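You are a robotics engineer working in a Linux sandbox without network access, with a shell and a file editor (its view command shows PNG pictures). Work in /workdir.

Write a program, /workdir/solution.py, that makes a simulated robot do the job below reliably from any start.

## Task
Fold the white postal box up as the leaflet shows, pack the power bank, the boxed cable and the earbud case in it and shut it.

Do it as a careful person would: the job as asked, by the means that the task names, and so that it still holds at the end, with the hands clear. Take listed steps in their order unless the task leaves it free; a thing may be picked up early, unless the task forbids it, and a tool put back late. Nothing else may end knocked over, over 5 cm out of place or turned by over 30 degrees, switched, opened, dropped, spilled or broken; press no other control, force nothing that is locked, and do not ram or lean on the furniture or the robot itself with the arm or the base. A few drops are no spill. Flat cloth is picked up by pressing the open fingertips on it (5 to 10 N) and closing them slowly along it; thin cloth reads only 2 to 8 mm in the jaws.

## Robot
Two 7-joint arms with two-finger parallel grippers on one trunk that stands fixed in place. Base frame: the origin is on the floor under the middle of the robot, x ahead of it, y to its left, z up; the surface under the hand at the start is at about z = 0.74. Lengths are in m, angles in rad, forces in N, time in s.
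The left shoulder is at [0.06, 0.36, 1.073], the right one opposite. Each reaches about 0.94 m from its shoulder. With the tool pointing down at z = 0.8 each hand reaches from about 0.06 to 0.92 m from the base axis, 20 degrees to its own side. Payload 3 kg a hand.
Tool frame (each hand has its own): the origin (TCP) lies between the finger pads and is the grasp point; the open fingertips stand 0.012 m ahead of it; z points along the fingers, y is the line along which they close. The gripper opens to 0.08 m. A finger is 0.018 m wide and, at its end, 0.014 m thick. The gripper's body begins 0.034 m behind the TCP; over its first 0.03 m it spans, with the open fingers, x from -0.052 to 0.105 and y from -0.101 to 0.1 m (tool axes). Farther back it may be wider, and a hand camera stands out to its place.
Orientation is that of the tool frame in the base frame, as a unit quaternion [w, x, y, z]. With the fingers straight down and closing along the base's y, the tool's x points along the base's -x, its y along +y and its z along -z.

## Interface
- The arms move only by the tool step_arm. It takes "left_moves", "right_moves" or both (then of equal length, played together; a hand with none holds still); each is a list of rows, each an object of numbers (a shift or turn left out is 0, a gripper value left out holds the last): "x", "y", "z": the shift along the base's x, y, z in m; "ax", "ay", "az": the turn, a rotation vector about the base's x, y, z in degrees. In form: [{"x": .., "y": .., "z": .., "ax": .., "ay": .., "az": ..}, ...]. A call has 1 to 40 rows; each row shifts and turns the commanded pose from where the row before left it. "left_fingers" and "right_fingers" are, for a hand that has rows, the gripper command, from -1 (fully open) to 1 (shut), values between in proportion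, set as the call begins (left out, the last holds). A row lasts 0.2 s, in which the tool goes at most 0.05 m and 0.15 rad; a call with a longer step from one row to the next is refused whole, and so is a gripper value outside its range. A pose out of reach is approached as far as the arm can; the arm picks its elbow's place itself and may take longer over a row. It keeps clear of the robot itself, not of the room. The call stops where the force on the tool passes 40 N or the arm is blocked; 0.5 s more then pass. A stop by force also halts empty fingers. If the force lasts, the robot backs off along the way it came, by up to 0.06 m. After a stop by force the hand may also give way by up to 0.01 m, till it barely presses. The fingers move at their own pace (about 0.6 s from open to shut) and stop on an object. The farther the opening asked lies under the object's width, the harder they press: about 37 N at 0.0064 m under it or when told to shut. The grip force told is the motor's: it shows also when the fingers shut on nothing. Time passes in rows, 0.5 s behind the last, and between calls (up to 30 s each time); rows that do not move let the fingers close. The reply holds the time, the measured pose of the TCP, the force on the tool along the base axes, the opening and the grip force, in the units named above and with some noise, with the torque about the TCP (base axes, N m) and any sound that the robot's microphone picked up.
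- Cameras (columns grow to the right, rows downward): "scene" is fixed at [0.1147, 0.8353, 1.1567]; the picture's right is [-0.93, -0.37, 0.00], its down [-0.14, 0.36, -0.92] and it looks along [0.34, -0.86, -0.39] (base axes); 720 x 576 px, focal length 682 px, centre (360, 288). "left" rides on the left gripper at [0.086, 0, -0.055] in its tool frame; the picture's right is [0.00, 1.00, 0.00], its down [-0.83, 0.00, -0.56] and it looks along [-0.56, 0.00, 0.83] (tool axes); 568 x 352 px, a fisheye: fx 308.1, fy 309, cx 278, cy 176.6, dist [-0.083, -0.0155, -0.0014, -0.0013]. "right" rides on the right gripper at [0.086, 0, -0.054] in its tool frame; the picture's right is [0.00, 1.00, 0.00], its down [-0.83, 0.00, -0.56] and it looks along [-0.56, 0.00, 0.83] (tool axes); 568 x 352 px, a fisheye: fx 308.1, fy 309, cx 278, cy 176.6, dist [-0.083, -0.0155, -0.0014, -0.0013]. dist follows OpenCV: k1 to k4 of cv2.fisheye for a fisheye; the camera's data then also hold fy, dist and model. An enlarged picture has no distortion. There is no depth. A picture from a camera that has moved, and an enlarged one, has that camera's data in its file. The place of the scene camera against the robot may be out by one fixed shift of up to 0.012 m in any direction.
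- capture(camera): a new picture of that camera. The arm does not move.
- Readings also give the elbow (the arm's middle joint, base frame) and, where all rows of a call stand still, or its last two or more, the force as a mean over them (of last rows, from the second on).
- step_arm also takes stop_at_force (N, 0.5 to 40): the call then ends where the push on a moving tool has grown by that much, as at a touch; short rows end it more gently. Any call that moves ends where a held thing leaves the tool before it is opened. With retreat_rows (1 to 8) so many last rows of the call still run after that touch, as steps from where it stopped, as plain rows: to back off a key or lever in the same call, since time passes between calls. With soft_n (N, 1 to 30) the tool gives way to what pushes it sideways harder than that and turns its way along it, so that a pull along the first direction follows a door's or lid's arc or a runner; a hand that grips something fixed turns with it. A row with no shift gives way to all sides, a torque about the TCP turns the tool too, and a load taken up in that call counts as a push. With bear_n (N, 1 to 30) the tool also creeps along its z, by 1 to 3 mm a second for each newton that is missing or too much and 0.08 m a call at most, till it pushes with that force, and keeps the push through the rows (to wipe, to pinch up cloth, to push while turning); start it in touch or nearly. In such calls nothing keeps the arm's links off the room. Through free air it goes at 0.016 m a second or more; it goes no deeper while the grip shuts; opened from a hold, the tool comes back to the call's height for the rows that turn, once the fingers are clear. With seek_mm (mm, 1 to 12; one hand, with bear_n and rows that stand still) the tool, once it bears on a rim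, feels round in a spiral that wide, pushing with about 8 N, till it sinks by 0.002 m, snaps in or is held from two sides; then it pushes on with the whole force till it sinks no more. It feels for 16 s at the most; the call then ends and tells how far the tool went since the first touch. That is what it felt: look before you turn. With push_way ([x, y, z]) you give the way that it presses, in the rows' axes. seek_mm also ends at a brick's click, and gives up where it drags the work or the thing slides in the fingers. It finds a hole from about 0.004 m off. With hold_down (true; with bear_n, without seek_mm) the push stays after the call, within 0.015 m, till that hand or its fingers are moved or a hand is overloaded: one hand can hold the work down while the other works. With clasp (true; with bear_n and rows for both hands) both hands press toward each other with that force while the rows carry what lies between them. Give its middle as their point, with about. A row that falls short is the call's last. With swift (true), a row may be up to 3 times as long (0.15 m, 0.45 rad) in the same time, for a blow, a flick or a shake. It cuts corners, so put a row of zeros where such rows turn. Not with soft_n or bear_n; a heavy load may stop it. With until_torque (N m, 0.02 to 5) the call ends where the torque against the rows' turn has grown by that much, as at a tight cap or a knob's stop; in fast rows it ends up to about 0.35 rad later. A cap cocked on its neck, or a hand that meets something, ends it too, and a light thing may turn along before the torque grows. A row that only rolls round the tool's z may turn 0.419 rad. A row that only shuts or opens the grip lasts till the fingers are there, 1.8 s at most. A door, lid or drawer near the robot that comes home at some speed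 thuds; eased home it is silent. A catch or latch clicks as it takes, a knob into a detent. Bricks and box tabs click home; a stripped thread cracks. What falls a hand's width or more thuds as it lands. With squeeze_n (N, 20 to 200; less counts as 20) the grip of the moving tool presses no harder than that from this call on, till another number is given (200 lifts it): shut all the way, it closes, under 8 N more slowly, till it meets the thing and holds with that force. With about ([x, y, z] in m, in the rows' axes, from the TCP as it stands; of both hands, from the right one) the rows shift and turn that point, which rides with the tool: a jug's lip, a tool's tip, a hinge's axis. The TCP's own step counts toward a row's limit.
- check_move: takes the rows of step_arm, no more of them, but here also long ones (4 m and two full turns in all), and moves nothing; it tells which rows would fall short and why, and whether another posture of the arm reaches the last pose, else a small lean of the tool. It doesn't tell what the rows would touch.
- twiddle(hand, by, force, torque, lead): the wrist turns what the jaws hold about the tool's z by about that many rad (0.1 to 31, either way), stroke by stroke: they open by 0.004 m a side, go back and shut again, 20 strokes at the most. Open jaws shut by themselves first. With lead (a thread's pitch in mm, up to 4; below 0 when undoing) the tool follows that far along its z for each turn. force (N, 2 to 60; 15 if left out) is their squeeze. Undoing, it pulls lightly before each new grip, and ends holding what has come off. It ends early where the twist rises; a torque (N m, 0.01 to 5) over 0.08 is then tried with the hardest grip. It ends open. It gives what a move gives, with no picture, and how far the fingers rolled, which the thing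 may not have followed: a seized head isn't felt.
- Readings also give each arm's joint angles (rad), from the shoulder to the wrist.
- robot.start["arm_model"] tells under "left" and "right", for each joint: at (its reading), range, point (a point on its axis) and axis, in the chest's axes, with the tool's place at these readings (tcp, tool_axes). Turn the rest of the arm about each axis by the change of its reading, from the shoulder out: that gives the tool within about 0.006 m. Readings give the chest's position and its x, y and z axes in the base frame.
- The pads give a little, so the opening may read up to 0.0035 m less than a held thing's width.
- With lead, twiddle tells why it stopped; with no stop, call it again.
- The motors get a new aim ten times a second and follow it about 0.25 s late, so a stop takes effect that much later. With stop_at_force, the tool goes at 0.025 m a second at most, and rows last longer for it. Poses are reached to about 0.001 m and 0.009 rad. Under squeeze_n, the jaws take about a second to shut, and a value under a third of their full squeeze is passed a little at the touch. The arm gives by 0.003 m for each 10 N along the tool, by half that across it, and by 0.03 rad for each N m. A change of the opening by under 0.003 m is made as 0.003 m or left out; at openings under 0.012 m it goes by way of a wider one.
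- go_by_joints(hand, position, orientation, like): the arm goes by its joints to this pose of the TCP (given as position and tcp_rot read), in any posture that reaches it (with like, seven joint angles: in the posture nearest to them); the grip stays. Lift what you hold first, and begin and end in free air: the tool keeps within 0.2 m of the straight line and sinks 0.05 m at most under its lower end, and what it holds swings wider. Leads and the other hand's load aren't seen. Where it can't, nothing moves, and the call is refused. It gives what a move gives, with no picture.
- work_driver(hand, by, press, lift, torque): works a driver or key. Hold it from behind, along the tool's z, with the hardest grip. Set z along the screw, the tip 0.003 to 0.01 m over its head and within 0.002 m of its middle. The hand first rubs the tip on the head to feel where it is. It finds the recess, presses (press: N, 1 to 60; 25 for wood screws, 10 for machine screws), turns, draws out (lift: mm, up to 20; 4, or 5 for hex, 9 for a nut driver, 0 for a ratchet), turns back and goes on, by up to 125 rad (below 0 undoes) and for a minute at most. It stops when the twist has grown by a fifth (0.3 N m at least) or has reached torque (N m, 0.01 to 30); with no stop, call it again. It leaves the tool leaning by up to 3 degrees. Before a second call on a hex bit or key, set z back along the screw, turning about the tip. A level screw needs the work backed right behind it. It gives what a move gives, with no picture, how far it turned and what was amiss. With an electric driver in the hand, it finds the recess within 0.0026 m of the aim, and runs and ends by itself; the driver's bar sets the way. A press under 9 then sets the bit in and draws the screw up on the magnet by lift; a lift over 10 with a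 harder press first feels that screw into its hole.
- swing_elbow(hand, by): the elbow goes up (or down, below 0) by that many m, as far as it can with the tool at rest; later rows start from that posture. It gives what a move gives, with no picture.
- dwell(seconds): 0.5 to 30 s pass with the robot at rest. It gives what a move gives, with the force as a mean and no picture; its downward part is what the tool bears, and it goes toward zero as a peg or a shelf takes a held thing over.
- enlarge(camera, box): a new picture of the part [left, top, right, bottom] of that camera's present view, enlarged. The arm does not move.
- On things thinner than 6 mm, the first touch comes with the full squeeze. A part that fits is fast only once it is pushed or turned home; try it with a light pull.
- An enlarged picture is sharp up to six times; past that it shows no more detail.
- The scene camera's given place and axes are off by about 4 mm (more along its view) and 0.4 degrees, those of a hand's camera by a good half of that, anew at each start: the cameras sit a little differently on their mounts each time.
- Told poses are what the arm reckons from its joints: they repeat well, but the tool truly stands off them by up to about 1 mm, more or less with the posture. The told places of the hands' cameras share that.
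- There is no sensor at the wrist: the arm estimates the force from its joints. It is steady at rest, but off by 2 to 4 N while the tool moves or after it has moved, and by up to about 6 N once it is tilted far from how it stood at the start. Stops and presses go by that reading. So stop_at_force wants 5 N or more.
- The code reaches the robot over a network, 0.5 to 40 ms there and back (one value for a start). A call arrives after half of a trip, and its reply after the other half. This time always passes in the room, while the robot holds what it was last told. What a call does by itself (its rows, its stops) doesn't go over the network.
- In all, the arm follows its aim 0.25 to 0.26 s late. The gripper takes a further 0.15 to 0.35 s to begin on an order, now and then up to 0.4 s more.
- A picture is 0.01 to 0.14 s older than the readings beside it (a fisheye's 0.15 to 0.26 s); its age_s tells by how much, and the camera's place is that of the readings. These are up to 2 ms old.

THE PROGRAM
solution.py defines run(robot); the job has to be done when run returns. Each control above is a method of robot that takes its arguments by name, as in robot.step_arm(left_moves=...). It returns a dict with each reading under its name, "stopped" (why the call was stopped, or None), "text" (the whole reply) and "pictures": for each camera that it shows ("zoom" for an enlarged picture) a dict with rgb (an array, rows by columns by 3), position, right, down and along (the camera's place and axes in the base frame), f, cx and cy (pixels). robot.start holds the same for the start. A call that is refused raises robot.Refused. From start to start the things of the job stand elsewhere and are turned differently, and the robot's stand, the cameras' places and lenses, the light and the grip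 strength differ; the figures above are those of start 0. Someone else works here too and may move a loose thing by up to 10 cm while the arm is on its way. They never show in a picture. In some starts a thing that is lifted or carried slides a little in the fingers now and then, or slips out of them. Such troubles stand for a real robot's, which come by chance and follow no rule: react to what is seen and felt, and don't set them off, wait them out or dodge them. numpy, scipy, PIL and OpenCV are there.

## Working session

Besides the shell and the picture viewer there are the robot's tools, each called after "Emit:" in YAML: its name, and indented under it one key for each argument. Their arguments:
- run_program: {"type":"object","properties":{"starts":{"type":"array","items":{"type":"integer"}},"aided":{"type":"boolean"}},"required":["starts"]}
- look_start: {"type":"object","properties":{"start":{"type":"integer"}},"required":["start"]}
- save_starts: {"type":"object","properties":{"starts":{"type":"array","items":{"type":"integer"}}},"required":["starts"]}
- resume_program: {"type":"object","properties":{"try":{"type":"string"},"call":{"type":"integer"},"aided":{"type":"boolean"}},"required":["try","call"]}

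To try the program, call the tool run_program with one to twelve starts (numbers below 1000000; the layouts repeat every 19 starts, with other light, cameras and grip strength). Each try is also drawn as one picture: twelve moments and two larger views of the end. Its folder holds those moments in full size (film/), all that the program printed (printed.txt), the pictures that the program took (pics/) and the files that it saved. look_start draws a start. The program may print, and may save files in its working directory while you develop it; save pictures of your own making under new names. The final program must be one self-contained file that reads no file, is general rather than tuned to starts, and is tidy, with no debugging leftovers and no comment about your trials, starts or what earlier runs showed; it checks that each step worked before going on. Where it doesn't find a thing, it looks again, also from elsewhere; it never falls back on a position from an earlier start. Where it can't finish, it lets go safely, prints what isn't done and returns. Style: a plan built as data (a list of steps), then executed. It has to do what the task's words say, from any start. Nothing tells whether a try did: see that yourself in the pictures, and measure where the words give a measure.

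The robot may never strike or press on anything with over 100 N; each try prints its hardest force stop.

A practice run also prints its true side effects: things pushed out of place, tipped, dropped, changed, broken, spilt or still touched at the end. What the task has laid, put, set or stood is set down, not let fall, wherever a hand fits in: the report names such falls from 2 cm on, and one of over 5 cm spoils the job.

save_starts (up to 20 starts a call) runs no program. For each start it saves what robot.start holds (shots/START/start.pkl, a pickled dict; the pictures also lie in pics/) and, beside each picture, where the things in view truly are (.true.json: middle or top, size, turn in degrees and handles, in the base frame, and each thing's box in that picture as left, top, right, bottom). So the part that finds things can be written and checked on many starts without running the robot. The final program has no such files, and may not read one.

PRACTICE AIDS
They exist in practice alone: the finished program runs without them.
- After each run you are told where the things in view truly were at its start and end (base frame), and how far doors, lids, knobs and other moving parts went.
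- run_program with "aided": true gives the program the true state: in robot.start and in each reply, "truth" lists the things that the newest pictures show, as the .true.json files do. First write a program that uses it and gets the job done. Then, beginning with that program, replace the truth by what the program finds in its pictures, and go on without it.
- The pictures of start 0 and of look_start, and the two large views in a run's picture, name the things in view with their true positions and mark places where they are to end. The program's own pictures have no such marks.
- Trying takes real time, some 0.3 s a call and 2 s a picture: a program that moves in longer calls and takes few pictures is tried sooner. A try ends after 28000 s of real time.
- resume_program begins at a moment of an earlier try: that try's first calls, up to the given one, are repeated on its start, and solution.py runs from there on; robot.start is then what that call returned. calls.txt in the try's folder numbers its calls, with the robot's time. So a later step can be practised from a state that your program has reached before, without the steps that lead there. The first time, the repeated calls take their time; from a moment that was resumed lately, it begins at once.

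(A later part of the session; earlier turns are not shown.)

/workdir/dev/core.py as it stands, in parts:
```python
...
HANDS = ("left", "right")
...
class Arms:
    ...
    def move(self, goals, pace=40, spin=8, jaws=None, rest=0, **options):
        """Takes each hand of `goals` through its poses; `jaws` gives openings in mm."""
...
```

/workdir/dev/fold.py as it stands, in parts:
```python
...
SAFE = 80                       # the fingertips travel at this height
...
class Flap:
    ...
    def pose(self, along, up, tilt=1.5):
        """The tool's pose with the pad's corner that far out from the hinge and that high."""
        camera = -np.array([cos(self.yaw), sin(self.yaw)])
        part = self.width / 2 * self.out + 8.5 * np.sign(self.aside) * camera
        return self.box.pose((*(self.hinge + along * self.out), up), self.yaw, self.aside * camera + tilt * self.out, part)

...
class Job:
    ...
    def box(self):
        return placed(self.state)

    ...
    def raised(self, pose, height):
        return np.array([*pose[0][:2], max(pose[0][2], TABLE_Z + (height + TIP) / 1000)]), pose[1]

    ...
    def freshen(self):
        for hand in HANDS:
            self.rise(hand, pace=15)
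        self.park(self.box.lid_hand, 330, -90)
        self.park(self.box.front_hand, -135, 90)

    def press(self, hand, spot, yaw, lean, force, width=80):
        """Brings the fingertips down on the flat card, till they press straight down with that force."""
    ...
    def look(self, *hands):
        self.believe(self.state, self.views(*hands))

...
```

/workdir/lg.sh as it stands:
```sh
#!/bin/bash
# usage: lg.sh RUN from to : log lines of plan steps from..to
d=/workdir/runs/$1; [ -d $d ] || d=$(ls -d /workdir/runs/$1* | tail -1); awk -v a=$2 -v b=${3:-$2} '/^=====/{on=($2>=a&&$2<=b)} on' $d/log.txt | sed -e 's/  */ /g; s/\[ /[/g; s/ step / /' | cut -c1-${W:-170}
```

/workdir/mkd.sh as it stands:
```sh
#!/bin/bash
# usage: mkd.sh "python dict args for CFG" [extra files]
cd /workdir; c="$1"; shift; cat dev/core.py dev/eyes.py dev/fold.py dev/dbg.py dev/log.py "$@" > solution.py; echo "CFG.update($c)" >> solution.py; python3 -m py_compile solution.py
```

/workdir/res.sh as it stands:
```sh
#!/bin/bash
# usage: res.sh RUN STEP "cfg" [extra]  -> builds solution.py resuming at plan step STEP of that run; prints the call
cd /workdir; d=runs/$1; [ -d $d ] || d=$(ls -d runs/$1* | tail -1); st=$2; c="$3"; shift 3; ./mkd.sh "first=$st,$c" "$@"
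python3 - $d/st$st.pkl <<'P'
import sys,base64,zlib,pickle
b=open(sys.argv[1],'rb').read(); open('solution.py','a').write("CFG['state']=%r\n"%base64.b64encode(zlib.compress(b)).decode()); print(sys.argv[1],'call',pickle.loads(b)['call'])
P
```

Emit:
run_program:
  starts: [9,0,14,6]
  aided: true

```text
start 9: the program ran to its end; ended at 84 s after 67 calls; force stops 0; side effects: none; picture: runs/102_start9/film.png
truly, at the start (base frame, m): white postal box middle [0.372, 0.027, 0.741], turned -6.0 degrees; power bank middle [0.45, 0.487, 0.75], turned 154.0 degrees; white postal box inside top [0.372, 0.029, 0.743], turned -6.0 degrees; boxed cable middle [0.369, -0.252, 0.75], turned 57.0 degrees; earbud case middle [0.249, -0.221, 0.75], turned -21.0 degrees; box leaflet middle [0.663, 0.137, 0.873], turned -91.0 degrees; white postal box right lid wing middle [0.507, 0.21, 0.741], turned to 0.0 degrees (shut 90.0, open 0.0); white postal box right back ear middle [0.506, 0.112, 0.741], turned to 0.0 degrees (shut 90.0, open 0.0); white postal box lid flap middle [0.404, 0.308, 0.741], turned to 0.0 degrees (shut 90.0, open 0.0); white postal box lid middle [0.394, 0.219, 0.741], turned to 0.0 degrees (shut 90.0, open 0.0); white postal box back wall middle [0.383, 0.126, 0.741], turned to -0.0 degrees (shut 90.0, open 0.0); white postal box right front ear middle [0.484, -0.088, 0.741], turned to -0.0 degrees (shut 90.0, open 0.0); white postal box right side middle [0.495, 0.013, 0.741], turned to 0.0 degrees (shut 90.0, open 0.0); white postal box left lid wing middle [0.28, 0.235, 0.741], turned to 0.0 degrees (shut 90.0, open 0.0); white postal box inner wall middle [0.355, -0.122, 0.741], turned to 0.0 degrees (shut 90.0, open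 0.0); white postal box wall top middle [0.358, -0.097, 0.741], turned to -0.0 degrees (shut 90.0, open 0.0)
truly, at the end (base frame, m): white postal box middle [0.372, 0.027, 0.741], turned -6.0 degrees; power bank middle [0.45, 0.487, 0.75], turned 154.0 degrees; white postal box inside top [0.372, 0.029, 0.743], turned -6.0 degrees; boxed cable middle [0.39, -0.323, 0.75], turned 0.0 degrees; earbud case middle [0.249, -0.221, 0.75], turned -21.0 degrees; white postal box inner wall middle [0.355, -0.122, 0.741], turned to 0.0 degrees (shut 90.0, open 0.0); white postal box left front ear middle [0.237, -0.06, 0.741], turned to -0.0 degrees (shut 90.0, open 0.0); white postal box wall top middle [0.358, -0.097, 0.741], turned to -0.0 degrees (shut 90.0, open 0.0); white postal box front wall middle [0.361, -0.071, 0.741], turned to -0.0 degrees (shut 90.0, open 0.0); white postal box left side middle [0.249, 0.041, 0.741], turned to 0.0 degrees (shut 90.0, open 0.0); white postal box right front ear middle [0.484, -0.088, 0.741], turned to -0.0 degrees (shut 90.0, open 0.0); white postal box lid flap middle [0.404, 0.308, 0.741], turned to 0.0 degrees (shut 90.0, open 0.0); white postal box right side middle [0.495, 0.013, 0.741], turned to 0.0 degrees (shut 90.0, open 0.0); white postal box left back ear middle [0.26, 0.139, 0.741], turned to 0.0 degrees (shut 90.0, open 0.0); white postal box back wall middle [0.383, 0.126, 0.741], turned to -0.0 degrees (shut 90.0, open 0.0); white postal box left lid wing middle [0.28, 0.235, 0.741], turned to 0.0 degrees (shut 90.0, open 0.0)
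truly, parts that move: white postal box right lid wing turns from 90 (shut) to 0 (open) degrees: 0 at the start, 0 to 0 on the way, 0 at the end; white postal box right back ear turns from 90 (shut) to 0 (open) degrees: 0 at the start, 0 to 0 on the way, 0 at the end; white postal box lid flap turns from 90 (shut) to 0 (open) degrees: 0 at the start, 0 to 0 on the way, 0 at the end; white postal box lid turns from 90 (shut) to 0 (open) degrees: 0 at the start, 0 to 0 on the way, 0 at the end; white postal box back wall turns from 90 (shut) to 0 (open) degrees: -0 at the start, -0 to -0 on the way, -0 at the end; white postal box right front ear turns from 90 (shut) to 0 (open) degrees: -0 at the start, -0 to -0 on the way, -0 at the end; white postal box right side turns from 90 (shut) to 0 (open) degrees: 0 at the start, 0 to 0 on the way, 0 at the end; white postal box left lid wing turns from 90 (shut) to 0 (open) degrees: 0 at the start, 0 to 0 on the way, 0 at the end
[1] the arm stopped: row 2 (row 2: the arm would meet the robot's body; short by 0.003 m and 0.0 rad)
[1] the arm stopped: row 1 (row 1: joint 4 at its end (1 is at the shoulder); short by 0.011 m and 0.0 rad)
[1] the arm stopped: row 1 (row 1: the arm would meet the robot's body; short by 0.01 m and 0.0 rad)
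[1] the arm stopped: row 1 (row 1: the arm would meet the robot's body; short by 0.012 m and 0.0 rad)
[1] the arm stopped: row 1 (row 1: the arm would meet the robot's body; short by 0.013 m and 0.0 rad)

[1] NOT DONE

start 0: the program ran to its end; ended at 1131 s after 793 calls; force stops 3, the hardest at 40 N; side effects: none; picture: runs/102_start0/film.png
truly, at the start (base frame, m): white postal box middle [0.406, -0.054, 0.741], turned -5.0 degrees; power bank middle [0.386, 0.402, 0.75], turned 32.0 degrees; white postal box inside top [0.406, -0.052, 0.743], turned -5.0 degrees; boxed cable middle [0.396, -0.313, 0.75], turned -123.0 degrees; earbud case middle [0.538, -0.275, 0.75], turned 25.0 degrees; box leaflet middle [0.745, 0.115, 0.873], turned -83.0 degrees; white postal box inner wall middle [0.394, -0.204, 0.741], turned to 0.0 degrees (shut 90.0, open 0.0); white postal box wall top middle [0.396, -0.178, 0.741], turned to -0.0 degrees (shut 90.0, open 0.0); white postal box front wall middle [0.398, -0.153, 0.741], turned to -0.0 degrees (shut 90.0, open 0.0); white postal box right front ear middle [0.522, -0.165, 0.741], turned to -0.0 degrees (shut 90.0, open 0.0); white postal box right lid wing middle [0.536, 0.133, 0.741], turned to 0.0 degrees (shut 90.0, open 0.0); white postal box left front ear middle [0.274, -0.145, 0.741], turned to -0.0 degrees (shut 90.0, open 0.0); white postal box right back ear middle [0.538, 0.035, 0.741], turned to 0.0 degrees (shut 90.0, open 0.0); white postal box right side middle [0.53, -0.064, 0.741], turned to 0.0 degrees (shut 90.0, open 0.0); white postal box lid middle [0.422, 0.139, 0.741], turned to 0.0 degrees (shut 90.0, open 0.0); white postal box lid flap middle [0.429, 0.228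, 0.741], turned to 0.0 degrees (shut 90.0, open 0.0)
truly, at the end (base frame, m): white postal box middle [0.431, -0.007, 0.742], turned 2.0 degrees; power bank middle [0.393, 0.446, 0.75], turned -180.0 degrees; boxed cable middle [0.397, -0.383, 0.75], turned 180.0 degrees; white postal box back wall middle [0.428, 0.092, 0.742], turned to -0.0 degrees (shut 90.0, open 0.0); white postal box lid middle [0.424, 0.186, 0.742], turned to 0.0 degrees (shut 90.0, open 0.0); white postal box left back ear middle [0.352, 0.063, 0.764], turned to 90.9 degrees (shut 90.0, open 0.0); white postal box right back ear middle [0.504, 0.069, 0.764], turned to 89.8 degrees (shut 90.0, open 0.0); white postal box right lid wing middle [0.519, 0.192, 0.759], turned to 96.0 degrees (shut 90.0, open 0.0); white postal box lid flap middle [0.421, 0.275, 0.742], turned to 0.1 degrees (shut 90.0, open 0.0); white postal box left lid wing middle [0.31, 0.185, 0.742], turned to 0.1 degrees (shut 90.0, open 0.0); white postal box left side middle [0.33, -0.011, 0.764], turned to 90.0 degrees (shut 90.0, open 0.0); white postal box right side middle [0.532, -0.004, 0.764], turned to 90.0 degrees (shut 90.0, open 0.0); white postal box wall top middle [0.434, -0.081, 0.787], turned to 79.7 degrees (shut 90.0, open 0.0); white postal box inner wall middle [0.433, -0.077, 0.766], turned to 99.2 degrees (shut 90.0, open 0.0); white postal box front wall middle [0.434, -0.084, 0.764], turned to 89.5 degrees (shut 90.0, open 0.0); box leaflet middle [0.745, 0.115, 0.873], turned -83.0 degrees
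truly, parts that move: white postal box inner wall turns from 90 (shut) to 0 (open) degrees: 0 at the start, 0 to 109.2 on the way, 99.2 at the end; white postal box wall top turns from 90 (shut) to 0 (open) degrees: -0 at the start, -0 to 97.5 on the way, 79.7 at the end; white postal box front wall turns from 90 (shut) to 0 (open) degrees: -0 at the start, -0.1 to 91.5 on the way, 89.5 at the end; white postal box right front ear turns from 90 (shut) to 0 (open) degrees: -0 at the start, -52.2 to 152.7 on the way, 89.6 at the end; white postal box right lid wing turns from 90 (shut) to 0 (open) degrees: 0 at the start, 0 to 160.9 on the way, 96 at the end; white postal box left front ear turns from 90 (shut) to 0 (open) degrees: -0 at the start, -56.7 to 154 on the way, 89.6 at the end; white postal box right back ear turns from 90 (shut) to 0 (open) degrees: 0 at the start, -52.2 to 153.1 on the way, 89.8 at the end; white postal box right side turns from 90 (shut) to 0 (open) degrees: 0 at the start, 0 to 152.6 on the way, 90 at the end
[2] the arm stopped: stopped in row 4 (right hand): the force on the tool passed its limit at 40 N (the readings a
[2] the arm stopped: stopped in row 4 (right hand): the force on the tool passed its limit at 40 N (the readings a
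[2] the arm stopped: stopped in row 5 (right hand): the force on the tool passed its limit at 40 N (the readings a
[11] heard click, click
[18] the arm stopped: row 3 (row 3: the arm would meet the robot's body; short by 0.006 m and 0.017 rad)
[18] the arm stopped: row 3 (row 3: the arm would meet the robot's body; short by 0.004 m and 0.017 rad)
[18] the arm stopped: row 3 (row 3: the arm would meet the robot's body; short by 0.006 m and 0.017 rad)
[19] the arm stopped: row 3 (row 3: the arm would meet the robot's body; short by 0.007 m and 0.017 rad)
[19] the arm stopped: row 3 (row 3: the arm would meet the robot's body; short by 0.008 m and 0.017 rad)
[19] the arm stopped: row 3 (row 3: the arm would meet the robot's body; short by 0.008 m and 0.017 rad)
[19] the arm stopped: row 3 (row 3: the arm would meet the robot's body; short by 0.011 m and 0.035 rad)
[19] the arm stopped: row 3 (row 3: the arm would meet the robot's body; short by 0.011 m and 0.035 rad)
fside=44/41 nside=39/39 fside=91/91 nside=90/92 ffear=92/? nfear=92/? iwall=20/16 fwall=35/33 iwall=15/18 fbear=92/90 nbear=88/? fwing=22/23 fwing=95/96 nwing=7/0 nwing=9/0 nwing=12/0 nwing=7/0 nwing=4/0 nwing=12/0 nwing=4/0
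[19] NOT DONE

start 14: the program ran to its end; ended at 292 s after 211 calls; force stops 5, the hardest at 40 N; side effects: none; picture: runs/102_start14/film.png
truly, at the start (base frame, m): white postal box middle [0.479, -0.002, 0.741], turned 21.0 degrees; power bank middle [0.619, 0.498, 0.75], turned -115.0 degrees; white postal box inside top [0.479, 0.0, 0.743], turned 21.0 degrees; boxed cable middle [0.415, -0.268, 0.75], turned -88.0 degrees; earbud case middle [0.592, -0.249, 0.75], turned -175.0 degrees; white postal box right lid wing middle [0.514, 0.223, 0.741], turned to 0.0 degrees (shut 90.0, open 0.0); white postal box right back ear middle [0.559, 0.136, 0.741], turned to 0.0 degrees (shut 90.0, open 0.0); white postal box inner wall middle [0.534, -0.142, 0.741], turned to -0.0 degrees (shut 90.0, open 0.0); box leaflet middle [0.866, 0.166, 0.873], turned -100.0 degrees; white postal box wall top middle [0.525, -0.118, 0.741], turned to -0.0 degrees (shut 90.0, open 0.0); white postal box right side middle [0.595, 0.044, 0.741], turned to 0.0 degrees (shut 90.0, open 0.0); white postal box front wall middle [0.515, -0.094, 0.741], turned to -0.0 degrees (shut 90.0, open 0.0); white postal box right front ear middle [0.632, -0.051, 0.741], turned to -0.0 degrees (shut 90.0, open 0.0); white postal box lid middle [0.409, 0.178, 0.741], turned to -0.0 degrees (shut 90.0, open 0.0); white postal box back wall middle [0.443, 0.091, 0.741], turned to -0.0 degrees (shut 90.0, open 0.0); white postal box lid flap middle [0.376, 0.262, 0.741], turned to 0.0 degrees (shut 90.0, open 0.0)
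truly, at the end (base frame, m): white postal box middle [0.489, -0.02, 0.742], turned 16.0 degrees; power bank middle [0.619, 0.498, 0.75], turned -115.0 degrees; white postal box inside top [0.488, -0.018, 0.743], turned 16.0 degrees; boxed cable middle [0.403, -0.437, 0.75], turned -180.0 degrees; earbud case middle [0.655, -0.361, 0.75], turned 180.0 degrees; white postal box front wall middle [0.516, -0.116, 0.742], turned to 0.0 degrees (shut 90.0, open 0.0); white postal box wall top middle [0.523, -0.14, 0.742], turned to -0.0 degrees (shut 90.0, open 0.0); white postal box lid flap middle [0.412, 0.252, 0.742], turned to 0.1 degrees (shut 90.0, open 0.0); white postal box lid middle [0.436, 0.166, 0.741], turned to 0.0 degrees (shut 90.0, open 0.0); white postal box inner wall middle [0.53, -0.165, 0.742], turned to -0.0 degrees (shut 90.0, open 0.0); white postal box right lid wing middle [0.546, 0.2, 0.742], turned to 0.1 degrees (shut 90.0, open 0.0); white postal box left front ear middle [0.397, -0.152, 0.742], turned to 0.0 degrees (shut 90.0, open 0.0); white postal box right front ear middle [0.636, -0.084, 0.742], turned to 0.0 degrees (shut 90.0, open 0.0); white postal box left lid wing middle [0.326, 0.138, 0.742], turned to 0.1 degrees (shut 90.0, open 0.0); white postal box left side middle [0.369, -0.054, 0.742], turned to 0.0 degrees (shut 90.0, open 0.0); white postal box back wall middle [0.462, 0.076, 0.742], turned to -0.0 degrees (shut 90.0, open 0.0)
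truly, parts that move: white postal box right lid wing turns from 90 (shut) to 0 (open) degrees: 0 at the start, 0 to 0.1 on the way, 0.1 at the end; white postal box right back ear turns from 90 (shut) to 0 (open) degrees: 0 at the start, 0 to 0 on the way, 0 at the end; white postal box inner wall turns from 90 (shut) to 0 (open) degrees: -0 at the start, -0 to -0 on the way, -0 at the end; white postal box wall top turns from 90 (shut) to 0 (open) degrees: -0 at the start, -0 to -0 on the way, -0 at the end; white postal box right side turns from 90 (shut) to 0 (open) degrees: 0 at the start, 0 to 0 on the way, 0 at the end; white postal box front wall turns from 90 (shut) to 0 (open) degrees: -0 at the start, -0 to -0 on the way, 0 at the end; white postal box right front ear turns from 90 (shut) to 0 (open) degrees: -0 at the start, -0 to -0 on the way, 0 at the end; white postal box lid turns from 90 (shut) to 0 (open) degrees: -0 at the start, -0 to -0 on the way, 0 at the end
[2] the arm stopped: stopped in row 4 (left hand): the force on the tool passed its limit at 40 N (the readings ar
[2] the arm stopped: stopped in row 5 (left hand): the force on the tool passed its limit at 40 N (the readings ar
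[2] the arm stopped: stopped in row 6 (left hand): the force on the tool passed its limit at 40 N (the readings ar
[2] the arm stopped: stopped in row 4 (left hand): the force on the tool passed its limit at 40 N (the readings ar
[2] the arm stopped: stopped in row 4 (left hand): the force on the tool passed its limit at 40 N (the readings ar

[2] NOT DONE

start 6: the program ran to its end; ended at 1145 s after 747 calls; force stops 6, the hardest at 54 N; side effects: post leaflet is still touched; picture: runs/102_start6/film.png
truly, at the start (base frame, m): white postal box middle [0.443, 0.074, 0.741], turned -156.0 degrees; power bank middle [0.431, 0.498, 0.75], turned 36.0 degrees; white postal box inside top [0.444, 0.073, 0.743], turned -156.0 degrees; boxed cable middle [0.379, -0.307, 0.75], turned -146.0 degrees; earbud case middle [0.526, -0.323, 0.75], turned -118.0 degrees; white postal box left front ear middle [0.516, 0.217, 0.741], turned to -0.0 degrees (shut 90.0, open 0.0); white postal box left side middle [0.557, 0.124, 0.741], turned to 0.0 degrees (shut 90.0, open 0.0); white postal box front wall middle [0.404, 0.165, 0.741], turned to -0.0 degrees (shut 90.0, open 0.0); white postal box wall top middle [0.393, 0.189, 0.741], turned to -0.0 degrees (shut 90.0, open 0.0); white postal box right lid wing middle [0.418, -0.151, 0.741], turned to 0.0 degrees (shut 90.0, open 0.0); white postal box lid flap middle [0.557, -0.185, 0.741], turned to 0.0 degrees (shut 90.0, open 0.0); white postal box inner wall middle [0.383, 0.212, 0.741], turned to 0.0 degrees (shut 90.0, open 0.0); white postal box lid middle [0.521, -0.103, 0.741], turned to 0.0 degrees (shut 90.0, open 0.0); white postal box right back ear middle [0.37, -0.066, 0.741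], turned to 0.0 degrees (shut 90.0, open 0.0); white postal box back wall middle [0.483, -0.017, 0.741], turned to -0.0 degrees (shut 90.0, open 0.0); white postal box left back ear middle [0.597, 0.034, 0.741], turned to 0.0 degrees (shut 90.0, open 0.0)
truly, at the end (base frame, m): white postal box middle [0.476, 0.056, 0.741], turned 180.0 degrees; power bank middle [0.426, 0.055, 0.753], turned 89.0 degrees; white postal box inside top [0.476, 0.055, 0.743], turned 180.0 degrees; boxed cable middle [0.524, 0.053, 0.753], turned -90.0 degrees; earbud case middle [0.477, 0.085, 0.753], turned -90.0 degrees; white postal box lid flap middle [0.474, -0.187, 0.832], turned to 64.9 degrees (shut 90.0, open 0.0); box leaflet middle [0.874, 0.056, 0.883], turned -90.0 degrees; white postal box lid middle [0.474, -0.127, 0.778], turned to 30.6 degrees (shut 90.0, open 0.0); white postal box left lid wing middle [0.57, -0.121, 0.794], turned to 94.4 degrees (shut 90.0, open 0.0); white postal box right lid wing middle [0.378, -0.12, 0.794], turned to 92.8 degrees (shut 90.0, open 0.0); white postal box back wall middle [0.475, -0.043, 0.741], turned to -0.0 degrees (shut 90.0, open 0.0); white postal box left back ear middle [0.551, -0.017, 0.764], turned to 89.8 degrees (shut 90.0, open 0.0); white postal box right back ear middle [0.399, -0.016, 0.764], turned to 91.0 degrees (shut 90.0, open 0.0); white postal box left side middle [0.577, 0.056, 0.764], turned to 90.6 degrees (shut 90.0, open 0.0); white postal box wall top middle [0.476, 0.13, 0.787], turned to 79.8 degrees (shut 90.0, open 0.0); white postal box front wall middle [0.476, 0.133, 0.764], turned to 89.5 degrees (shut 90.0, open 0.0)
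truly, parts that move: white postal box left front ear turns from 90 (shut) to 0 (open) degrees: -0 at the start, -48.1 to 153.6 on the way, 89.6 at the end; white postal box left side turns from 90 (shut) to 0 (open) degrees: 0 at the start, 0 to 151.4 on the way, 90.6 at the end; white postal box front wall turns from 90 (shut) to 0 (open) degrees: -0 at the start, -0.2 to 91.6 on the way, 89.5 at the end; white postal box wall top turns from 90 (shut) to 0 (open) degrees: -0 at the start, -0 to 98.1 on the way, 79.8 at the end; white postal box right lid wing turns from 90 (shut) to 0 (open) degrees: 0 at the start, 0 to 155.7 on the way, 92.8 at the end; white postal box lid flap turns from 90 (shut) to 0 (open) degrees: 0 at the start, 0 to 128.9 on the way, 64.9 at the end; white postal box inner wall turns from 90 (shut) to 0 (open) degrees: 0 at the start, 0 to 107.9 on the way, 99.1 at the end; white postal box lid turns from 90 (shut) to 0 (open) degrees: 0 at the start, -0.2 to 71.9 on the way, 30.6 at the end
[2] the arm stopped: stopped in row 10 (left hand): the force on the tool passed its limit at 40 N (the readings a
[2] the arm stopped: stopped in row 6 (left hand): the force on the tool passed its limit at 40 N (the readings ar
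[9] the arm stopped: stopped in row 3 (right hand): the force on the tool passed its limit at 40 N (the readings a
[11] heard click, click
[26] the lid doesn't stay shut
[26] look x4 670 [304.1 -30.6  -1. ] lid=25/31 lflap=86/65
[26] MISFIT x2 679 [304.2 -30.5  -1. ] lid=25/31 lflap=86/65
[26] the box doesn't lie as expected
[26] look x4 695 [374.4 -37.1  -3.6] lid=25/31 lflap=86/65
[26] the arm stopped: stopped in row 11 (left hand): the force on the tool passed its limit at 40 N (the readings a
[26] look x4 716 [378.1 -50.8  -3. ] lid=25/31 lflap=86/65
[26] the arm stopped: stopped in row 11 (left hand): the force on the tool passed its limit at 40 N (the readings a
[26] look x4 737 [383.8 -32.1  -1.2] lid=25/31 lflap=86/65
[26] the arm stopped: stopped in row 11 (left hand): the force on the tool passed its limit at 54 N (the readings a
fside=30/26 nside=27/23 fside=90/90 nside=92/93 ffear=88/? nfear=91/? iwall=1/1 iwall=18/10 fwall=28/38 iwall=38/12 fbear=92/90 nbear=92/91 fwing=25/25 fwing=93/94 nwing=16/16 nwing=92/93 lflap=18/20 lflap=64/65 bwall=2/-0 lid=25/31
[26] NOT DONE
```

```bash
cd /workdir && ./lg.sh 102_start14 2 | head -28; echo; ./lg.sh 102_start6 2 | head -20; echo;  ./lg.sh 102_start0 2 | head -18
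```

```text
===== 2 lay the blank square call 51
52 t86 *L [127.3 241.1 171. ] F[-1 1 1] o80 j6 1.3 0.6
53 t87 go_b *L [127.6 242. 170. ] F[-2 2 0] o80 j6 0.9 0.6
54 t88 *W [-40.1 -190.6 170.8] F[1 -3 1] o80 j6 0.9 0.6
55 t92 go_b *W [-40.7 -191.9 170.3] F[1 -2 0] o80 j6 0.9 0.9
56 t94 *W [0.3 -134.3 170. ] F[1 -1 1] o80 j6 0.9 0.9
 LOOK (57, 'right') [0.1 0.8 -0.2] | x 0.4792 y -0.0009 yaw 21.18
 AGREE [315.8 67488. 280. ]
59 t95 *L [-0.5 204.3 80.4] F[-1 0 1] o60 j6 0.4 0.9
60 t96 *L [0. 204.7 13.9] F[-3 0 1] o60 j6 0.3 0.9
61 t98 *L [-0.4 204.7 3.6] F[-4 4 13] o60 j6 0.3 0.9
62 t99 L [-0.4 204.7 3.6] F[-3 4 13] o60 *W [-0.5 -49.6 79.4] F[-1 -4 1] o60 j6 0.3 0.8
63 t100 L [-0.4 204.7 3.6] F[-4 4 14] o60 *W [-0.8 -49.6 13.8] F[1 -1 2] o60 j6 0.3 0.7
64 t102 L [-0.3 204.6 3.6] F[-3 4 13] o60 *W [-0.4 -49.7 3.8] F[-1 -3 13] o59 j6 0.3 0.7
65 t103 *L [3.8 202. 4.1] F[-2 0 1] o60 *W [-0.4 -52.8 4. ] F[1 -2 0] o60 stopped in row 4 (left hand): the force on the tool passed its limit at 40 N (the readings are f
 PRINT the arm stopped: stopped in row 4 (left hand): the force on the tool passed its limit at 40 N (the readings are from after the stop); the commanded pose is now the
66 t104 *L [3.8 202.1 4.1] F[-1 0 1] o67 j6 0.3 0.7
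67 t106 *L [3.3 202.3 79.2] F[-1 1 0] o67 j6 0.4 0.7
68 t107 *L [17.9 239.5 79.5] F[-1 0 2] o67 j6 0.3 0.7
69 t108 *W [-0.3 -52. 3.8] F[1 -1 0] o67 j6 0.3 0.7
70 t110 *W [-0.2 -51.4 80.1] F[1 -2 1] o67 j6 0.3 0.8
71 t111 *W [-14.4 -89.4 80. ] F[1 -1 1] o67 j6 0.3 0.7
72 t112 *L [126.2 240.5 170.3] F[0 1 0] o80 j6 0.7 0.7
73 t113 go_b *L [126. 241.1 170. ] F[-1 0 1] o80 j6 0.9 0.7
74 t114 *W [-40.8 -190.6 169.7] F[2 -1 0] o80 j6 0.9 0.9
75 t116 go_b *W [-41. -192.4 169.6] F[3 -2 0] o80 j6 0.9 0.8
76 t117 *L [126.6 241.1 350.3] F[-2 0 1] o80 *W [-41.7 -192.9 350.8] F[2 -3 -1] o80 j6 1.3 1.3
77 t120 *L [82.5 237.8 389.5] F[0 1 1] o80 *W [-99.4 -229. 390.6] F[2 -2 -1] o80 j6 1.3 1.3

===== 2 lay the blank square call 51
52 t78 *L [-104.4 330.9 169.9] F[0 1 0] o80 j6 1.4 0.6
53 t82 go_b *L [-102.9 330.4 169.9] F[2 -1 0] o80 j6 1.4 1.2
54 t83 *W [81.4 -95.6 169.4] F[0 -3 1] o80 j6 1.3 1.2
55 t84 go_b *W [82. -96.2 169.8] F[0 -1 2] o80 j6 0.8 1.2
56 t86 *W [0.4 -135.1 170.5] F[0 -3 0] o80 j6 0.8 1.2
 LOOK (57, 'left') [-0.7 0.7 -0.4] | x 0.4431 y 0.0733 yaw -156.71
 AGREE [330. 66038. 97.]
59 t88 *L [-0.6 205.1 79.8] F[0 1 2] o60 j6 0.8 1.1
60 t90 *L [-0.3 204.8 13.7] F[0 1 1] o60 j6 0.8 1.0
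61 t91 *L [-0.3 205. 3.7] F[-2 -1 12] o60 j6 0.8 1.0
62 t92 *W [0.1 -49.7 80.1] F[-1 -2 0] o60 L [-0.3 204.9 3.7] F[-2 -2 12] o60 j6 0.4 1.0
63 t93 *W [-0.1 -49.9 14.3] F[-1 0 -1] o60 L [-0.3 204.9 3.7] F[-4 -1 13] o60 j6 0.3 1.0
64 t95 *W [-0.3 -50.1 3.7] F[-1 -2 9] o60 L [-0.2 205. 3.7] F[-2 -1 11] o60 j6 0.3 1.0
65 t96 *W [-0.3 -50.1 3.7] F[0 -3 13] o60 L [-0.2 205. 3.7] F[-2 -1 11] o60 j6 0.3 1.0
66 t98 *W [22.7 -37.3 3.7] F[0 -2 0] o60 *L [-24.4 214. 4.1] F[0 -1 2] o60 stopped in row 10 (left hand): the force on the tool passed its limit at 40 N (the readings are
 PRINT the arm stopped: stopped in row 10 (left hand): the force on the tool passed its limit at 40 N (the readings are from after the stop); the commanded pose is now th
67 t99 *L [-24.3 213.9 4.1] F[-1 -1 2] o67 j6 0.4 0.9
68 t101 *L [-24.1 213.6 79.5] F[0 0 0] o67 j6 0.4 1.0
69 t102 *L [-40.6 250. 79.6] F[1 -3 1] o67 j6 0.4 1.0

===== 2 lay the blank square call 70
71 t114 *L [23.8 387.2 170.2] F[-1 0 0] o80 j6 0.6 0.6
72 t119 go_b *L [23.8 386.6 170.3] F[-1 -1 -1] o80 j6 1.5 0.6
73 t121 *W [61.3 -78. 170.3] F[-1 -1 1] o79 j6 1.5 0.6
74 t124 go_b *W [61.8 -76.2 170.3] F[0 -2 1] o79 j6 1.5 0.8
75 t126 *W [-0.1 -135.5 169.6] F[1 -1 -1] o79 j6 1.5 0.8
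 LOOK (76, 'right') [-1.8 0.5 0.1] | x 0.4046 y -0.0531 yaw -4.64
 AGREE [342.4 67005. 101. ]
78 t128 *L [-0.3 205.2 79.3] F[0 0 0] o60 j6 1.3 0.8
79 t129 *L [0.4 204.8 13.2] F[1 1 0] o60 j6 1.2 0.8
80 t131 *L [0.6 205.5 3.9] F[-2 3 12] o60 j6 1.2 0.8
81 t132 L [0.7 205.4 3.9] F[-2 3 12] o60 *W [-0.1 -50.4 79.8] F[-1 -2 0] o60 j6 1.2 0.5
82 t133 L [0.7 205.4 3.9] F[-2 2 13] o60 *W [0.2 -50.5 13.7] F[-1 -1 -1] o60 j6 1.2 0.4
83 t135 L [0.8 205.4 3.9] F[-2 3 12] o60 *W [-0.1 -50.5 3.5] F[-2 -3 11] o60 j6 1.2 0.4
84 t136 L [0.8 205.4 3.9] F[-2 3 12] o60 *W [-0.1 -50.5 3.5] F[-2 -4 14] o60 j6 1.2 0.4
85 t137 *L [2.7 215.4 4.6] F[0 0 0] o60 *W [7. -39.8 3.6] F[0 1 3] o60 stopped in row 4 (right hand): the force on the tool passed its limit at 40 N (the readings are fro
 PRINT the arm stopped: stopped in row 4 (right hand): the force on the tool passed its limit at 40 N (the readings are from after the stop); the commanded pose is now th
86 t138 *L [2.8 215.2 4.6] F[0 0 0] o67 j6 1.1 0.4
```

```bash
cd /workdir && grep -n -A18 "def drag" dev/fold_v5.py; for r in runs/08[6-9]_*; do echo $r; ./lg.sh $(basename $r) 2 | grep '\*L.*\*W\|\*W.*\*L' | head -2; done
```

```text
310:    def drag(self):
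311-        """Drags the box to its target with fingertips pressed on it. Once walls stand in the way one hand has to do."""
312-        grips = {self.box.lid_hand: ((0, 205), -90, (0, 18))}
313-        if self.height("floor") < 30:
314-            grips[self.box.front_hand] = (0, -50), 90, (0, -18)
315-        ways = {}
316-        for hand, (spot, yaw, lean) in grips.items():
317-            self.press(hand, spot, yaw, lean, 14, 60)
318-            way = [placed(self.on_the_way(share)).pose((*spot, 0), yaw, lean) for share in steps(0, 1, min(8 / self.astray(), 0.5))]
319-            ways[hand] = [(place + self.arms.aim[hand][0] - way[0][0], rot) for place, rot in way]
320-        self.arms.move(ways)
321-        self.arms.move({hand: [self.raised(self.arms.aim[hand], SAFE)] for hand in grips}, pace=20)
322-        self.state = self.on_the_way(1)
323-        self.freshen()
324-        self.find_box_again(self.views(*HANDS))
325-
326-    def square_up(self):
327-        self.freshen()
328-        self.look(self.box.front_hand)
runs/086_start1
runs/086_start14
runs/086_start6
runs/087_start1
runs/087_start14
runs/087_start6
106 t140 *W [50.1 -114.7 349.6] F[0 -2 0] o80 *L [-33.5 332.8 350.3] F[0 2 0] o80 j6 1.3 1.5
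107 t143 *W [56.4 -179.2 388.9] F[-2 -2 -2] o80 *L [-35.1 311.7 390. ] F[0 -2 1] o80 j6 1.3 1.4
runs/088_start1
runs/088_start14
68 t98 *L [79.8 125.2 5.9] F[-3 7 12] o60 *W [-12.6 -111.6 5.9] F[-1 2 11] o60 j6 0.3 0.3
69 t99 *L [80.9 124.4 80.6] F[-1 -1 0] o60 *W [-12.7 -114.1 80. ] F[-1 -3 2] o60 j6 0.4 0.5
runs/088_start6
67 t92 *W [42.5 -22.5 5.8] F[-3 -4 12] o60 *L [-56.9 214.6 5.8] F[4 1 12] o60 j6 0.2 0.7
68 t94 *W [43.1 -21.3 80.1] F[1 0 0] o60 *L [-59.4 214. 80.4] F[0 -1 -1] o60 j6 0.4 0.8
runs/089_start1
66 t98 *L [-8.2 129.2 5.6] F[0 9 15] o60 *W [21.5 -125.1 5.6] F[-2 6 17] o60 j6 0.4 0.3
67 t100 *L [-9.4 126.6 80.8] F[0 1 -1] o60 *W [21.5 -127.2 81.1] F[2 -1 -2] o60 j6 0.5 0.4
runs/089_start14
66 t103 *L [20.6 186.4 5.7] F[-2 0 7] o60 *W [-3.1 -69.2 5.9] F[0 -3 3] o60 stopped in row 9 (left hand): the force on the tool passed its limit at 48 N (the readings are
75 t116 *L [126. 241.5 349.8] F[-1 0 0] o80 *W [-37.8 -183.4 350. ] F[2 -3 1] o79 j6 1.3 1.3
runs/089_start3
29 t40 *L [-47.5 94.8 6. ] F[2 8 10] o60 *W [-73.6 -159.5 5.6] F[0 3 12] o60 j6 0.5 0.5
30 t42 *L [-49.6 93.6 80.9] F[-2 1 0] o60 *W [-75.3 -161.5 79.2] F[-1 0 -1] o60 j6 0.6 0.6
runs/089_start6
66 t96 *W [42.2 -22.1 5.6] F[-5 -9 15] o60 *L [-56.5 215.5 5.7] F[4 3 15] o59 j6 0.2 0.7
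67 t98 *W [42.7 -20.8 80.6] F[0 -1 0] o60 *L [-58.7 214.4 80.2] F[-2 -2 0] o60 j6 0.4 0.8
runs/089_start9
```

```bash
cd /workdir && cat > dev/x5.py <<'E'

def square_up(self,tol):
    self.freshen(); self.look(self.box.front_hand)
    a=self.arms
    for lean,force,pace,dy,both in ((4,14,8,-1,1),(4,14,3,1,1),(4,8,8,-1,1),(10,14,8,1,1),(18,14,8,-1,1),(4,14,8,1,0),(10,8,4,-1,1),(10,8,4,1,1)):
        grips={self.box.lid_hand: ((0, 205), -90, (0, lean))}
        if both: grips[self.box.front_hand]=(0, -50), 90, (0, -lean)
        for hand,(spot,yaw,l) in grips.items(): self.press(hand,spot,yaw,l,force,60)
        q0={h:np.array(a.last[h+'_joint angles']) for h in HANDS}; p0=a.pose(self.box.lid_hand)[0]
        d=np.array([0.02,0.05,0])*[-dy,dy,0]
        try: a.move({h:[(a.aim[h][0]+d,a.aim[h][1])] for h in grips},pace=pace); r='ok'
        except Failed as t: r=str(t)[17:80]
        _pr(lean,force,pace,both,r,*[np.round(a.force(h)) for h in grips]); _pr('   ',*[' '.join('%.2f'%v for v in q0[h])+' d '+' '.join('%.2f'%v for v in a.last[h+'_joint angles']-q0[h])+' |' for h in grips])
        m=a.pose(self.box.lid_hand)[0]-p0; self.state['x']+=m[0]; self.state['y']+=m[1]
        a.move({hand: [self.raised(a.aim[hand], SAFE)] for hand in grips}, pace=20)
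    self.look(self.box.front_hand)
Job.square_up=square_up
E
./res.sh 102_start14 2 "last=2" dev/x5.py
```

```text
runs/102_start14/st2.pkl call 51
```

Emit:
resume_program:
  try: "102_start14"
  call: 51
  aided: true

```text
start 14: the program ran to its end; ended at 197 s after 85 calls; force stops 2, the hardest at 40 N; side effects: none; picture: runs/103_start14/film.png
truly, at the start (base frame, m): white postal box middle [0.479, -0.002, 0.741], turned 21.0 degrees; power bank middle [0.619, 0.498, 0.75], turned -115.0 degrees; white postal box inside top [0.479, 0.0, 0.743], turned 21.0 degrees; boxed cable middle [0.415, -0.268, 0.75], turned -88.0 degrees; earbud case middle [0.592, -0.249, 0.75], turned -175.0 degrees; white postal box right lid wing middle [0.514, 0.223, 0.741], turned to 0.0 degrees (shut 90.0, open 0.0); white postal box right back ear middle [0.559, 0.136, 0.741], turned to 0.0 degrees (shut 90.0, open 0.0); white postal box inner wall middle [0.534, -0.142, 0.741], turned to -0.0 degrees (shut 90.0, open 0.0); box leaflet middle [0.866, 0.166, 0.873], turned -100.0 degrees; white postal box wall top middle [0.525, -0.118, 0.741], turned to -0.0 degrees (shut 90.0, open 0.0); white postal box right side middle [0.595, 0.044, 0.741], turned to 0.0 degrees (shut 90.0, open 0.0); white postal box front wall middle [0.515, -0.094, 0.741], turned to -0.0 degrees (shut 90.0, open 0.0); white postal box right front ear middle [0.632, -0.051, 0.741], turned to -0.0 degrees (shut 90.0, open 0.0); white postal box lid middle [0.409, 0.178, 0.741], turned to -0.0 degrees (shut 90.0, open 0.0); white postal box back wall middle [0.443, 0.091, 0.741], turned to -0.0 degrees (shut 90.0, open 0.0); white postal box lid flap middle [0.376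, 0.262, 0.741], turned to 0.0 degrees (shut 90.0, open 0.0)
truly, at the end (base frame, m): white postal box middle [0.46, 0.055, 0.742], turned 22.0 degrees; power bank middle [0.619, 0.498, 0.75], turned -115.0 degrees; white postal box inside top [0.459, 0.056, 0.743], turned 22.0 degrees; earbud case middle [0.655, -0.361, 0.75], turned 180.0 degrees; white postal box lid middle [0.388, 0.234, 0.741], turned to 0.0 degrees (shut 90.0, open 0.0); white postal box lid flap middle [0.354, 0.317, 0.742], turned to 0.1 degrees (shut 90.0, open 0.0); white postal box back wall middle [0.423, 0.147, 0.742], turned to -0.0 degrees (shut 90.0, open 0.0); white postal box left lid wing middle [0.281, 0.194, 0.742], turned to 0.1 degrees (shut 90.0, open 0.0); white postal box right lid wing middle [0.492, 0.279, 0.742], turned to 0.1 degrees (shut 90.0, open 0.0); white postal box wall top middle [0.507, -0.061, 0.742], turned to -0.0 degrees (shut 90.0, open 0.0); white postal box inner wall middle [0.516, -0.085, 0.742], turned to -0.0 degrees (shut 90.0, open 0.0); white postal box front wall middle [0.497, -0.037, 0.742], turned to 0.0 degrees (shut 90.0, open 0.0); white postal box left back ear middle [0.308, 0.1, 0.742], turned to 0.1 degrees (shut 90.0, open 0.0); white postal box right back ear middle [0.538, 0.193, 0.742], turned to 0.0 degrees (shut 90.0, open 0.0); white postal box left front ear middle [0.383, -0.086, 0.742], turned to 0.0 degrees (shut 90.0, open 0.0); white postal box right front ear middle [0.613, 0.007, 0.742], turned to 0.0 degrees (shut 90.0, open 0.0)
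truly, parts that move: white postal box right lid wing turns from 90 (shut) to 0 (open) degrees: 0 at the start, 0 to 0.1 on the way, 0.1 at the end; white postal box right back ear turns from 90 (shut) to 0 (open) degrees: 0 at the start, 0 to 0 on the way, 0 at the end; white postal box inner wall turns from 90 (shut) to 0 (open) degrees: -0 at the start, -0 to -0 on the way, -0 at the end; white postal box wall top turns from 90 (shut) to 0 (open) degrees: -0 at the start, -0 to -0 on the way, -0 at the end; white postal box right side turns from 90 (shut) to 0 (open) degrees: 0 at the start, 0 to 0 on the way, 0 at the end; white postal box front wall turns from 90 (shut) to 0 (open) degrees: -0 at the start, -0 to -0 on the way, 0 at the end; white postal box right front ear turns from 90 (shut) to 0 (open) degrees: -0 at the start, -0 to -0 on the way, 0 at the end; white postal box lid turns from 90 (shut) to 0 (open) degrees: -0 at the start, -0 to -0 on the way, 0 at the end
4 14 8 1 stopped in row 6 (left hand): the force on the tool passed its  [ 0. -1.  2.] [ 2. -3.  3.]
    -0.54 0.56 0.70 2.60 -1.35 0.29 0.21 d 0.03 0.05 0.05 -0.05 0.04 0.06 0.00 | -0.38 0.93 0.90 2.14 -1.15 0.68 -0.61 d -0.06 -0.01 0.01 0.02 -0.00 -0.00 -0.05 |
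4 14 3 1 ok [-1. -2. 12.] [ 2. -8. 13.]
    -0.48 0.59 0.71 2.55 -1.29 0.32 0.21 d -0.08 -0.07 -0.06 0.09 -0.09 -0.08 -0.02 | -0.43 0.91 0.90 2.16 -1.14 0.67 -0.67 d 0.10 0.03 0.01 -0.04 -0.01 0.03 0.09 |
4 8 8 1 stopped in row 4 (left hand): the force on the tool passed its  [-1.  0.  1.] [ 2. -2.  2.]
    -0.46 0.48 0.57 2.65 -1.32 0.20 0.17 d 0.03 0.02 0.02 -0.02 0.03 0.02 0.00 | -0.33 0.95 0.91 2.12 -1.15 0.70 -0.58 d -0.03 -0.01 -0.00 0.01 0.01 -0.01 -0.03 |
10 14 8 1 ok [ 1. -3. 10.] [ 3. -7.  8.]
    -0.21 0.47 0.31 2.62 -1.40 -0.02 0.26 d -0.04 -0.02 -0.11 0.02 -0.33 -0.06 0.20 | -0.43 0.97 0.92 2.16 -1.11 0.61 -0.68 d 0.12 0.01 -0.01 -0.04 -0.00 0.01 0.09 |
18 14 8 1 ok [-4.  8. 13.] [-3.  3. 14.]
    0.24 0.49 -0.29 2.78 -1.10 -0.48 -0.13 d 0.02 -0.00 0.12 -0.08 0.02 0.09 0.13 | -0.40 1.05 0.94 2.13 -1.07 0.53 -0.70 d -0.13 -0.00 0.02 0.04 0.01 0.02 -0.11 |
4 14 8 0 ok [ 1. -6. 15.]
    0.66 0.58 -0.41 2.30 -2.30 -0.37 1.45 d -0.23 -0.08 0.10 0.13 0.01 0.09 -0.18 |
10 8 4 1 ok [-4.  5. 10.] [0. 1. 7.]
    -0.07 0.46 0.06 2.55 -2.02 -0.15 0.81 d 0.46 0.05 -0.30 -0.10 0.08 -0.12 0.14 | -0.31 0.98 0.91 2.11 -1.11 0.61 -0.59 d -0.12 -0.02 0.01 0.05 0.00 -0.00 -0.09 |
10 8 4 1 ok [-1. -1.  8.] [ 2. -9. 12.]
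    0.37 0.50 -0.22 2.46 -1.91 -0.27 0.91 d -0.47 -0.05 0.30 0.11 -0.06 0.13 -0.16 | -0.42 0.95 0.91 2.16 -1.09 0.59 -0.69 d 0.12 0.03 0.00 -0.05 -0.01 0.02 0.09 |

[2] END call 136 t=197
```

```bash
cd /workdir && ./lg.sh 102_start0 14 15 | head -30; ./lg.sh 102_start0 18 | head -24; echo; ./lg.sh 102_start9 1 | sed -n '18,50p'
```

```text
===== 14 make room for the work on the lid call 489
===== 15 lay the box square call 489
490 t726 *L [-0.1 251.4 80.8] F[1 1 -1] o80 j6 0.5 0.6
491 t728 *L [28.1 326.2 171.3] F[-1 0 -1] o80 j6 0.9 0.6
492 t729 go_b *L [27.9 329. 170.6] F[0 0 0] o80 j6 1.5 0.6
493 t730 *W [25.4 -136.6 170.6] F[-2 0 0] o80 j6 1.5 0.6
494 t733 go_b *W [25.5 -136.2 169.5] F[-1 -1 0] o80 j6 1.5 0.8
495 t735 *W [-0.5 -134.4 170.6] F[0 0 0] o80 j6 1.5 0.8
 LOOK (496, 'right') [-1.2 1.9 -0. ] | x 0.4341 y 0.0019 yaw 0.42
 AGREE [397.6 34443. 52. ]
===== 18 lift the near wing call 533
534 t795 *L [-71.2 299.4 108. ] F[1 1 -1] o80 W [0.3 180.5 5.7] F[-8 -1 28] o70 j6 0.3 0.4
 PRINT the arm stopped: row 3 (row 3: the arm would meet the robot's body; short by 0.006 m and 0.017 rad)
535 t796 *L [-71. 299.1 107.9] F[1 1 -1] o80 W [0.3 180.6 5.7] F[-8 -3 29] o70 j6 0.3 0.4
536 t796 *L [-71. 299.1 107.9] F[1 1 -1] o80 W [0.3 180.6 5.7] F[-8 -3 29] o70 j6 0.3 0.4
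537 t798 *L [-58.6 338.6 107.9] F[0 0 -1] o80 W [0.3 180.6 5.7] F[-8 -3 29] o70 j6 0.4 0.4
538 t800 *W [0.3 180.7 6.2] F[0 1 0] o80 j6 0.4 0.4
539 t802 *W [3.2 176.6 66.5] F[-1 -2 -1] o80 j6 0.4 0.5
540 t803 *W [2.5 136.3 66.6] F[-2 0 -1] o80 j6 0.4 0.4
541 t804 *L [36.1 325.3 170.5] F[1 0 -1] o80 j6 0.6 0.4
542 t806 go_b *L [35.2 328.7 169.7] F[0 -1 -1] o80 j6 1.5 0.4
543 t809 *W [25.2 -136.8 156.3] F[-1 0 2] o80 j6 1.5 0.6
544 t810 go_b *W [22.5 -137.3 169.8] F[0 -1 1] o80 j6 1.5 0.8
545 t812 *L [35.4 327.7 350. ] F[0 0 0] o80 *W [22.7 -137.2 349.7] F[-1 -1 1] o80 j6 1.7 1.3
546 t815 *L [44. 247.2 390.1] F[0 0 0] o80 *W [28.8 -253. 389.8] F[-1 0 1] o80 j6 1.5 1.4
549 t817 *L [-15.2 248.8 390.3] F[0 -1 0] o80 *W [-31.1 -250.4 389. ] F[-3 2 1] o80 j6 1.8 1.7
 ITEM earbud case [-2.2 -2.4] -3 doubt 4.7
 ITEM earbud case [-3.1 1.3] 0 doubt 3.8
 ITEM earbud case [-1.4 -0.2] 2 doubt 4.0
 ITEM earbud case [-3.3 0.8] 0 doubt 2.6
 ITEM power bank [8.3 -5. ] 2 doubt 16.7
 ITEM power bank [4. -10.9] -1 doubt 11.9
 ITEM power bank [-2.7 -3.3] 1 doubt 2.3
 ITEM power bank [-2.6 -6.1] 0 doubt 14.0

 ITEM boxed cable [-0.6 3.1] 0 doubt 2.2
31 t54 *W [58.6 -347.9 170.5] F[2 1 -1] o80 j6 1.5 0.6
32 t54 *W [34.7 -357.2 170. ] F[3 1 -1] o80 j6 1.5 0.6
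33 t55 *L [-39.2 298.2 230. ] F[-1 0 2] o80 j6 1.5 0.6
34 t56 *W [34.8 -357.2 170.1] F[2 1 -1] o80 j6 1.5 0.6
35 t57 go_b *W [34.3 -357.6 170.1] F[1 0 -1] o80 j6 1.5 0.6
36 t60 *W [-41.6 -213.7 150.2] F[1 0 2] o80 j6 1.5 0.6
 ITEM earbud case [0.5 3.3] -1 doubt 1.7
38 t62 *W [-92. -259.5 34. ] F[1 1 0] o80 j6 1.5 0.0
 ITEM earbud case [-1.7 3.3] -1 doubt 3.2
40 t64 *W [-94.1 -258.8 34.2] F[2 0 1] o66 j6 1.5 0.0
41 t65 *W [-94.4 -259.1 27.7] F[1 -1 1] o66 j6 1.5 -0.1
 PRINT the arm stopped: row 2 (row 2: the arm would meet the robot's body; short by 0.003 m and 0.0 rad)
42 t65 *L [-39.2 298.1 230. ] F[-1 0 2] o80 j6 1.5 -0.1
43 t66 *L [-43.9 338. 229.9] F[-1 0 2] o80 j6 1.5 -0.1
44 t67 *W [-94.5 -259. 27.7] F[1 -1 0] o73 j6 1.5 -0.1
45 t68 *W [-93.9 -259.1 33.6] F[0 0 -1] o73 j6 1.5 -0.0
46 t69 *W [-92.5 -258.2 35.5] F[1 0 0] o73 j6 1.5 0.0
 PRINT the arm stopped: row 1 (row 1: joint 4 at its end (1 is at the shoulder); short by 0.011 m and 0.0 rad)
47 t70 *L [-44.2 338. 230.1] F[-1 0 1] o80 j6 1.5 0.0
48 t70 *L [-44.2 338. 230.1] F[-1 0 1] o80 j6 1.5 0.0
49 t71 *L [-48.5 377.6 230. ] F[-2 -1 2] o80 j6 1.6 0.0
50 t72 *W [-92.4 -257.4 35.6] F[1 0 0] o80 j6 1.6 0.0
51 t73 *W [-92.4 -257.4 35.6] F[1 0 0] o80 j6 1.6 0.0
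52 t74 *W [-89.8 -255.5 36.7] F[0 0 1] o80 j6 1.6 0.0
 PRINT the arm stopped: row 1 (row 1: the arm would meet the robot's body; short by 0.01 m and 0.0 rad)
53 t74 *L [-48.6 377.6 230. ] F[-2 -1 1] o80 j6 1.6 0.0
54 t75 *L [-52.9 416.9 230. ] F[-1 0 1] o80 j6 1.6 0.0
55 t76 *W [-89.9 -255.5 36.9] F[0 0 1] o80 j6 1.6 0.0
56 t76 *W [-89.9 -255.5 36.9] F[0 0 1] o80 j6 1.6 0.0
57 t77 *W [-89.9 -255.5 36.9] F[0 0 1] o80 j6 1.6 0.0
 PRINT the arm stopped: row 1 (row 1: the arm would meet the robot's body; short by 0.012 m and 0.0 rad)
58 t78 *L [-53.1 417.3 230. ] F[0 0 1] o80 j6 1.6 0.0
```

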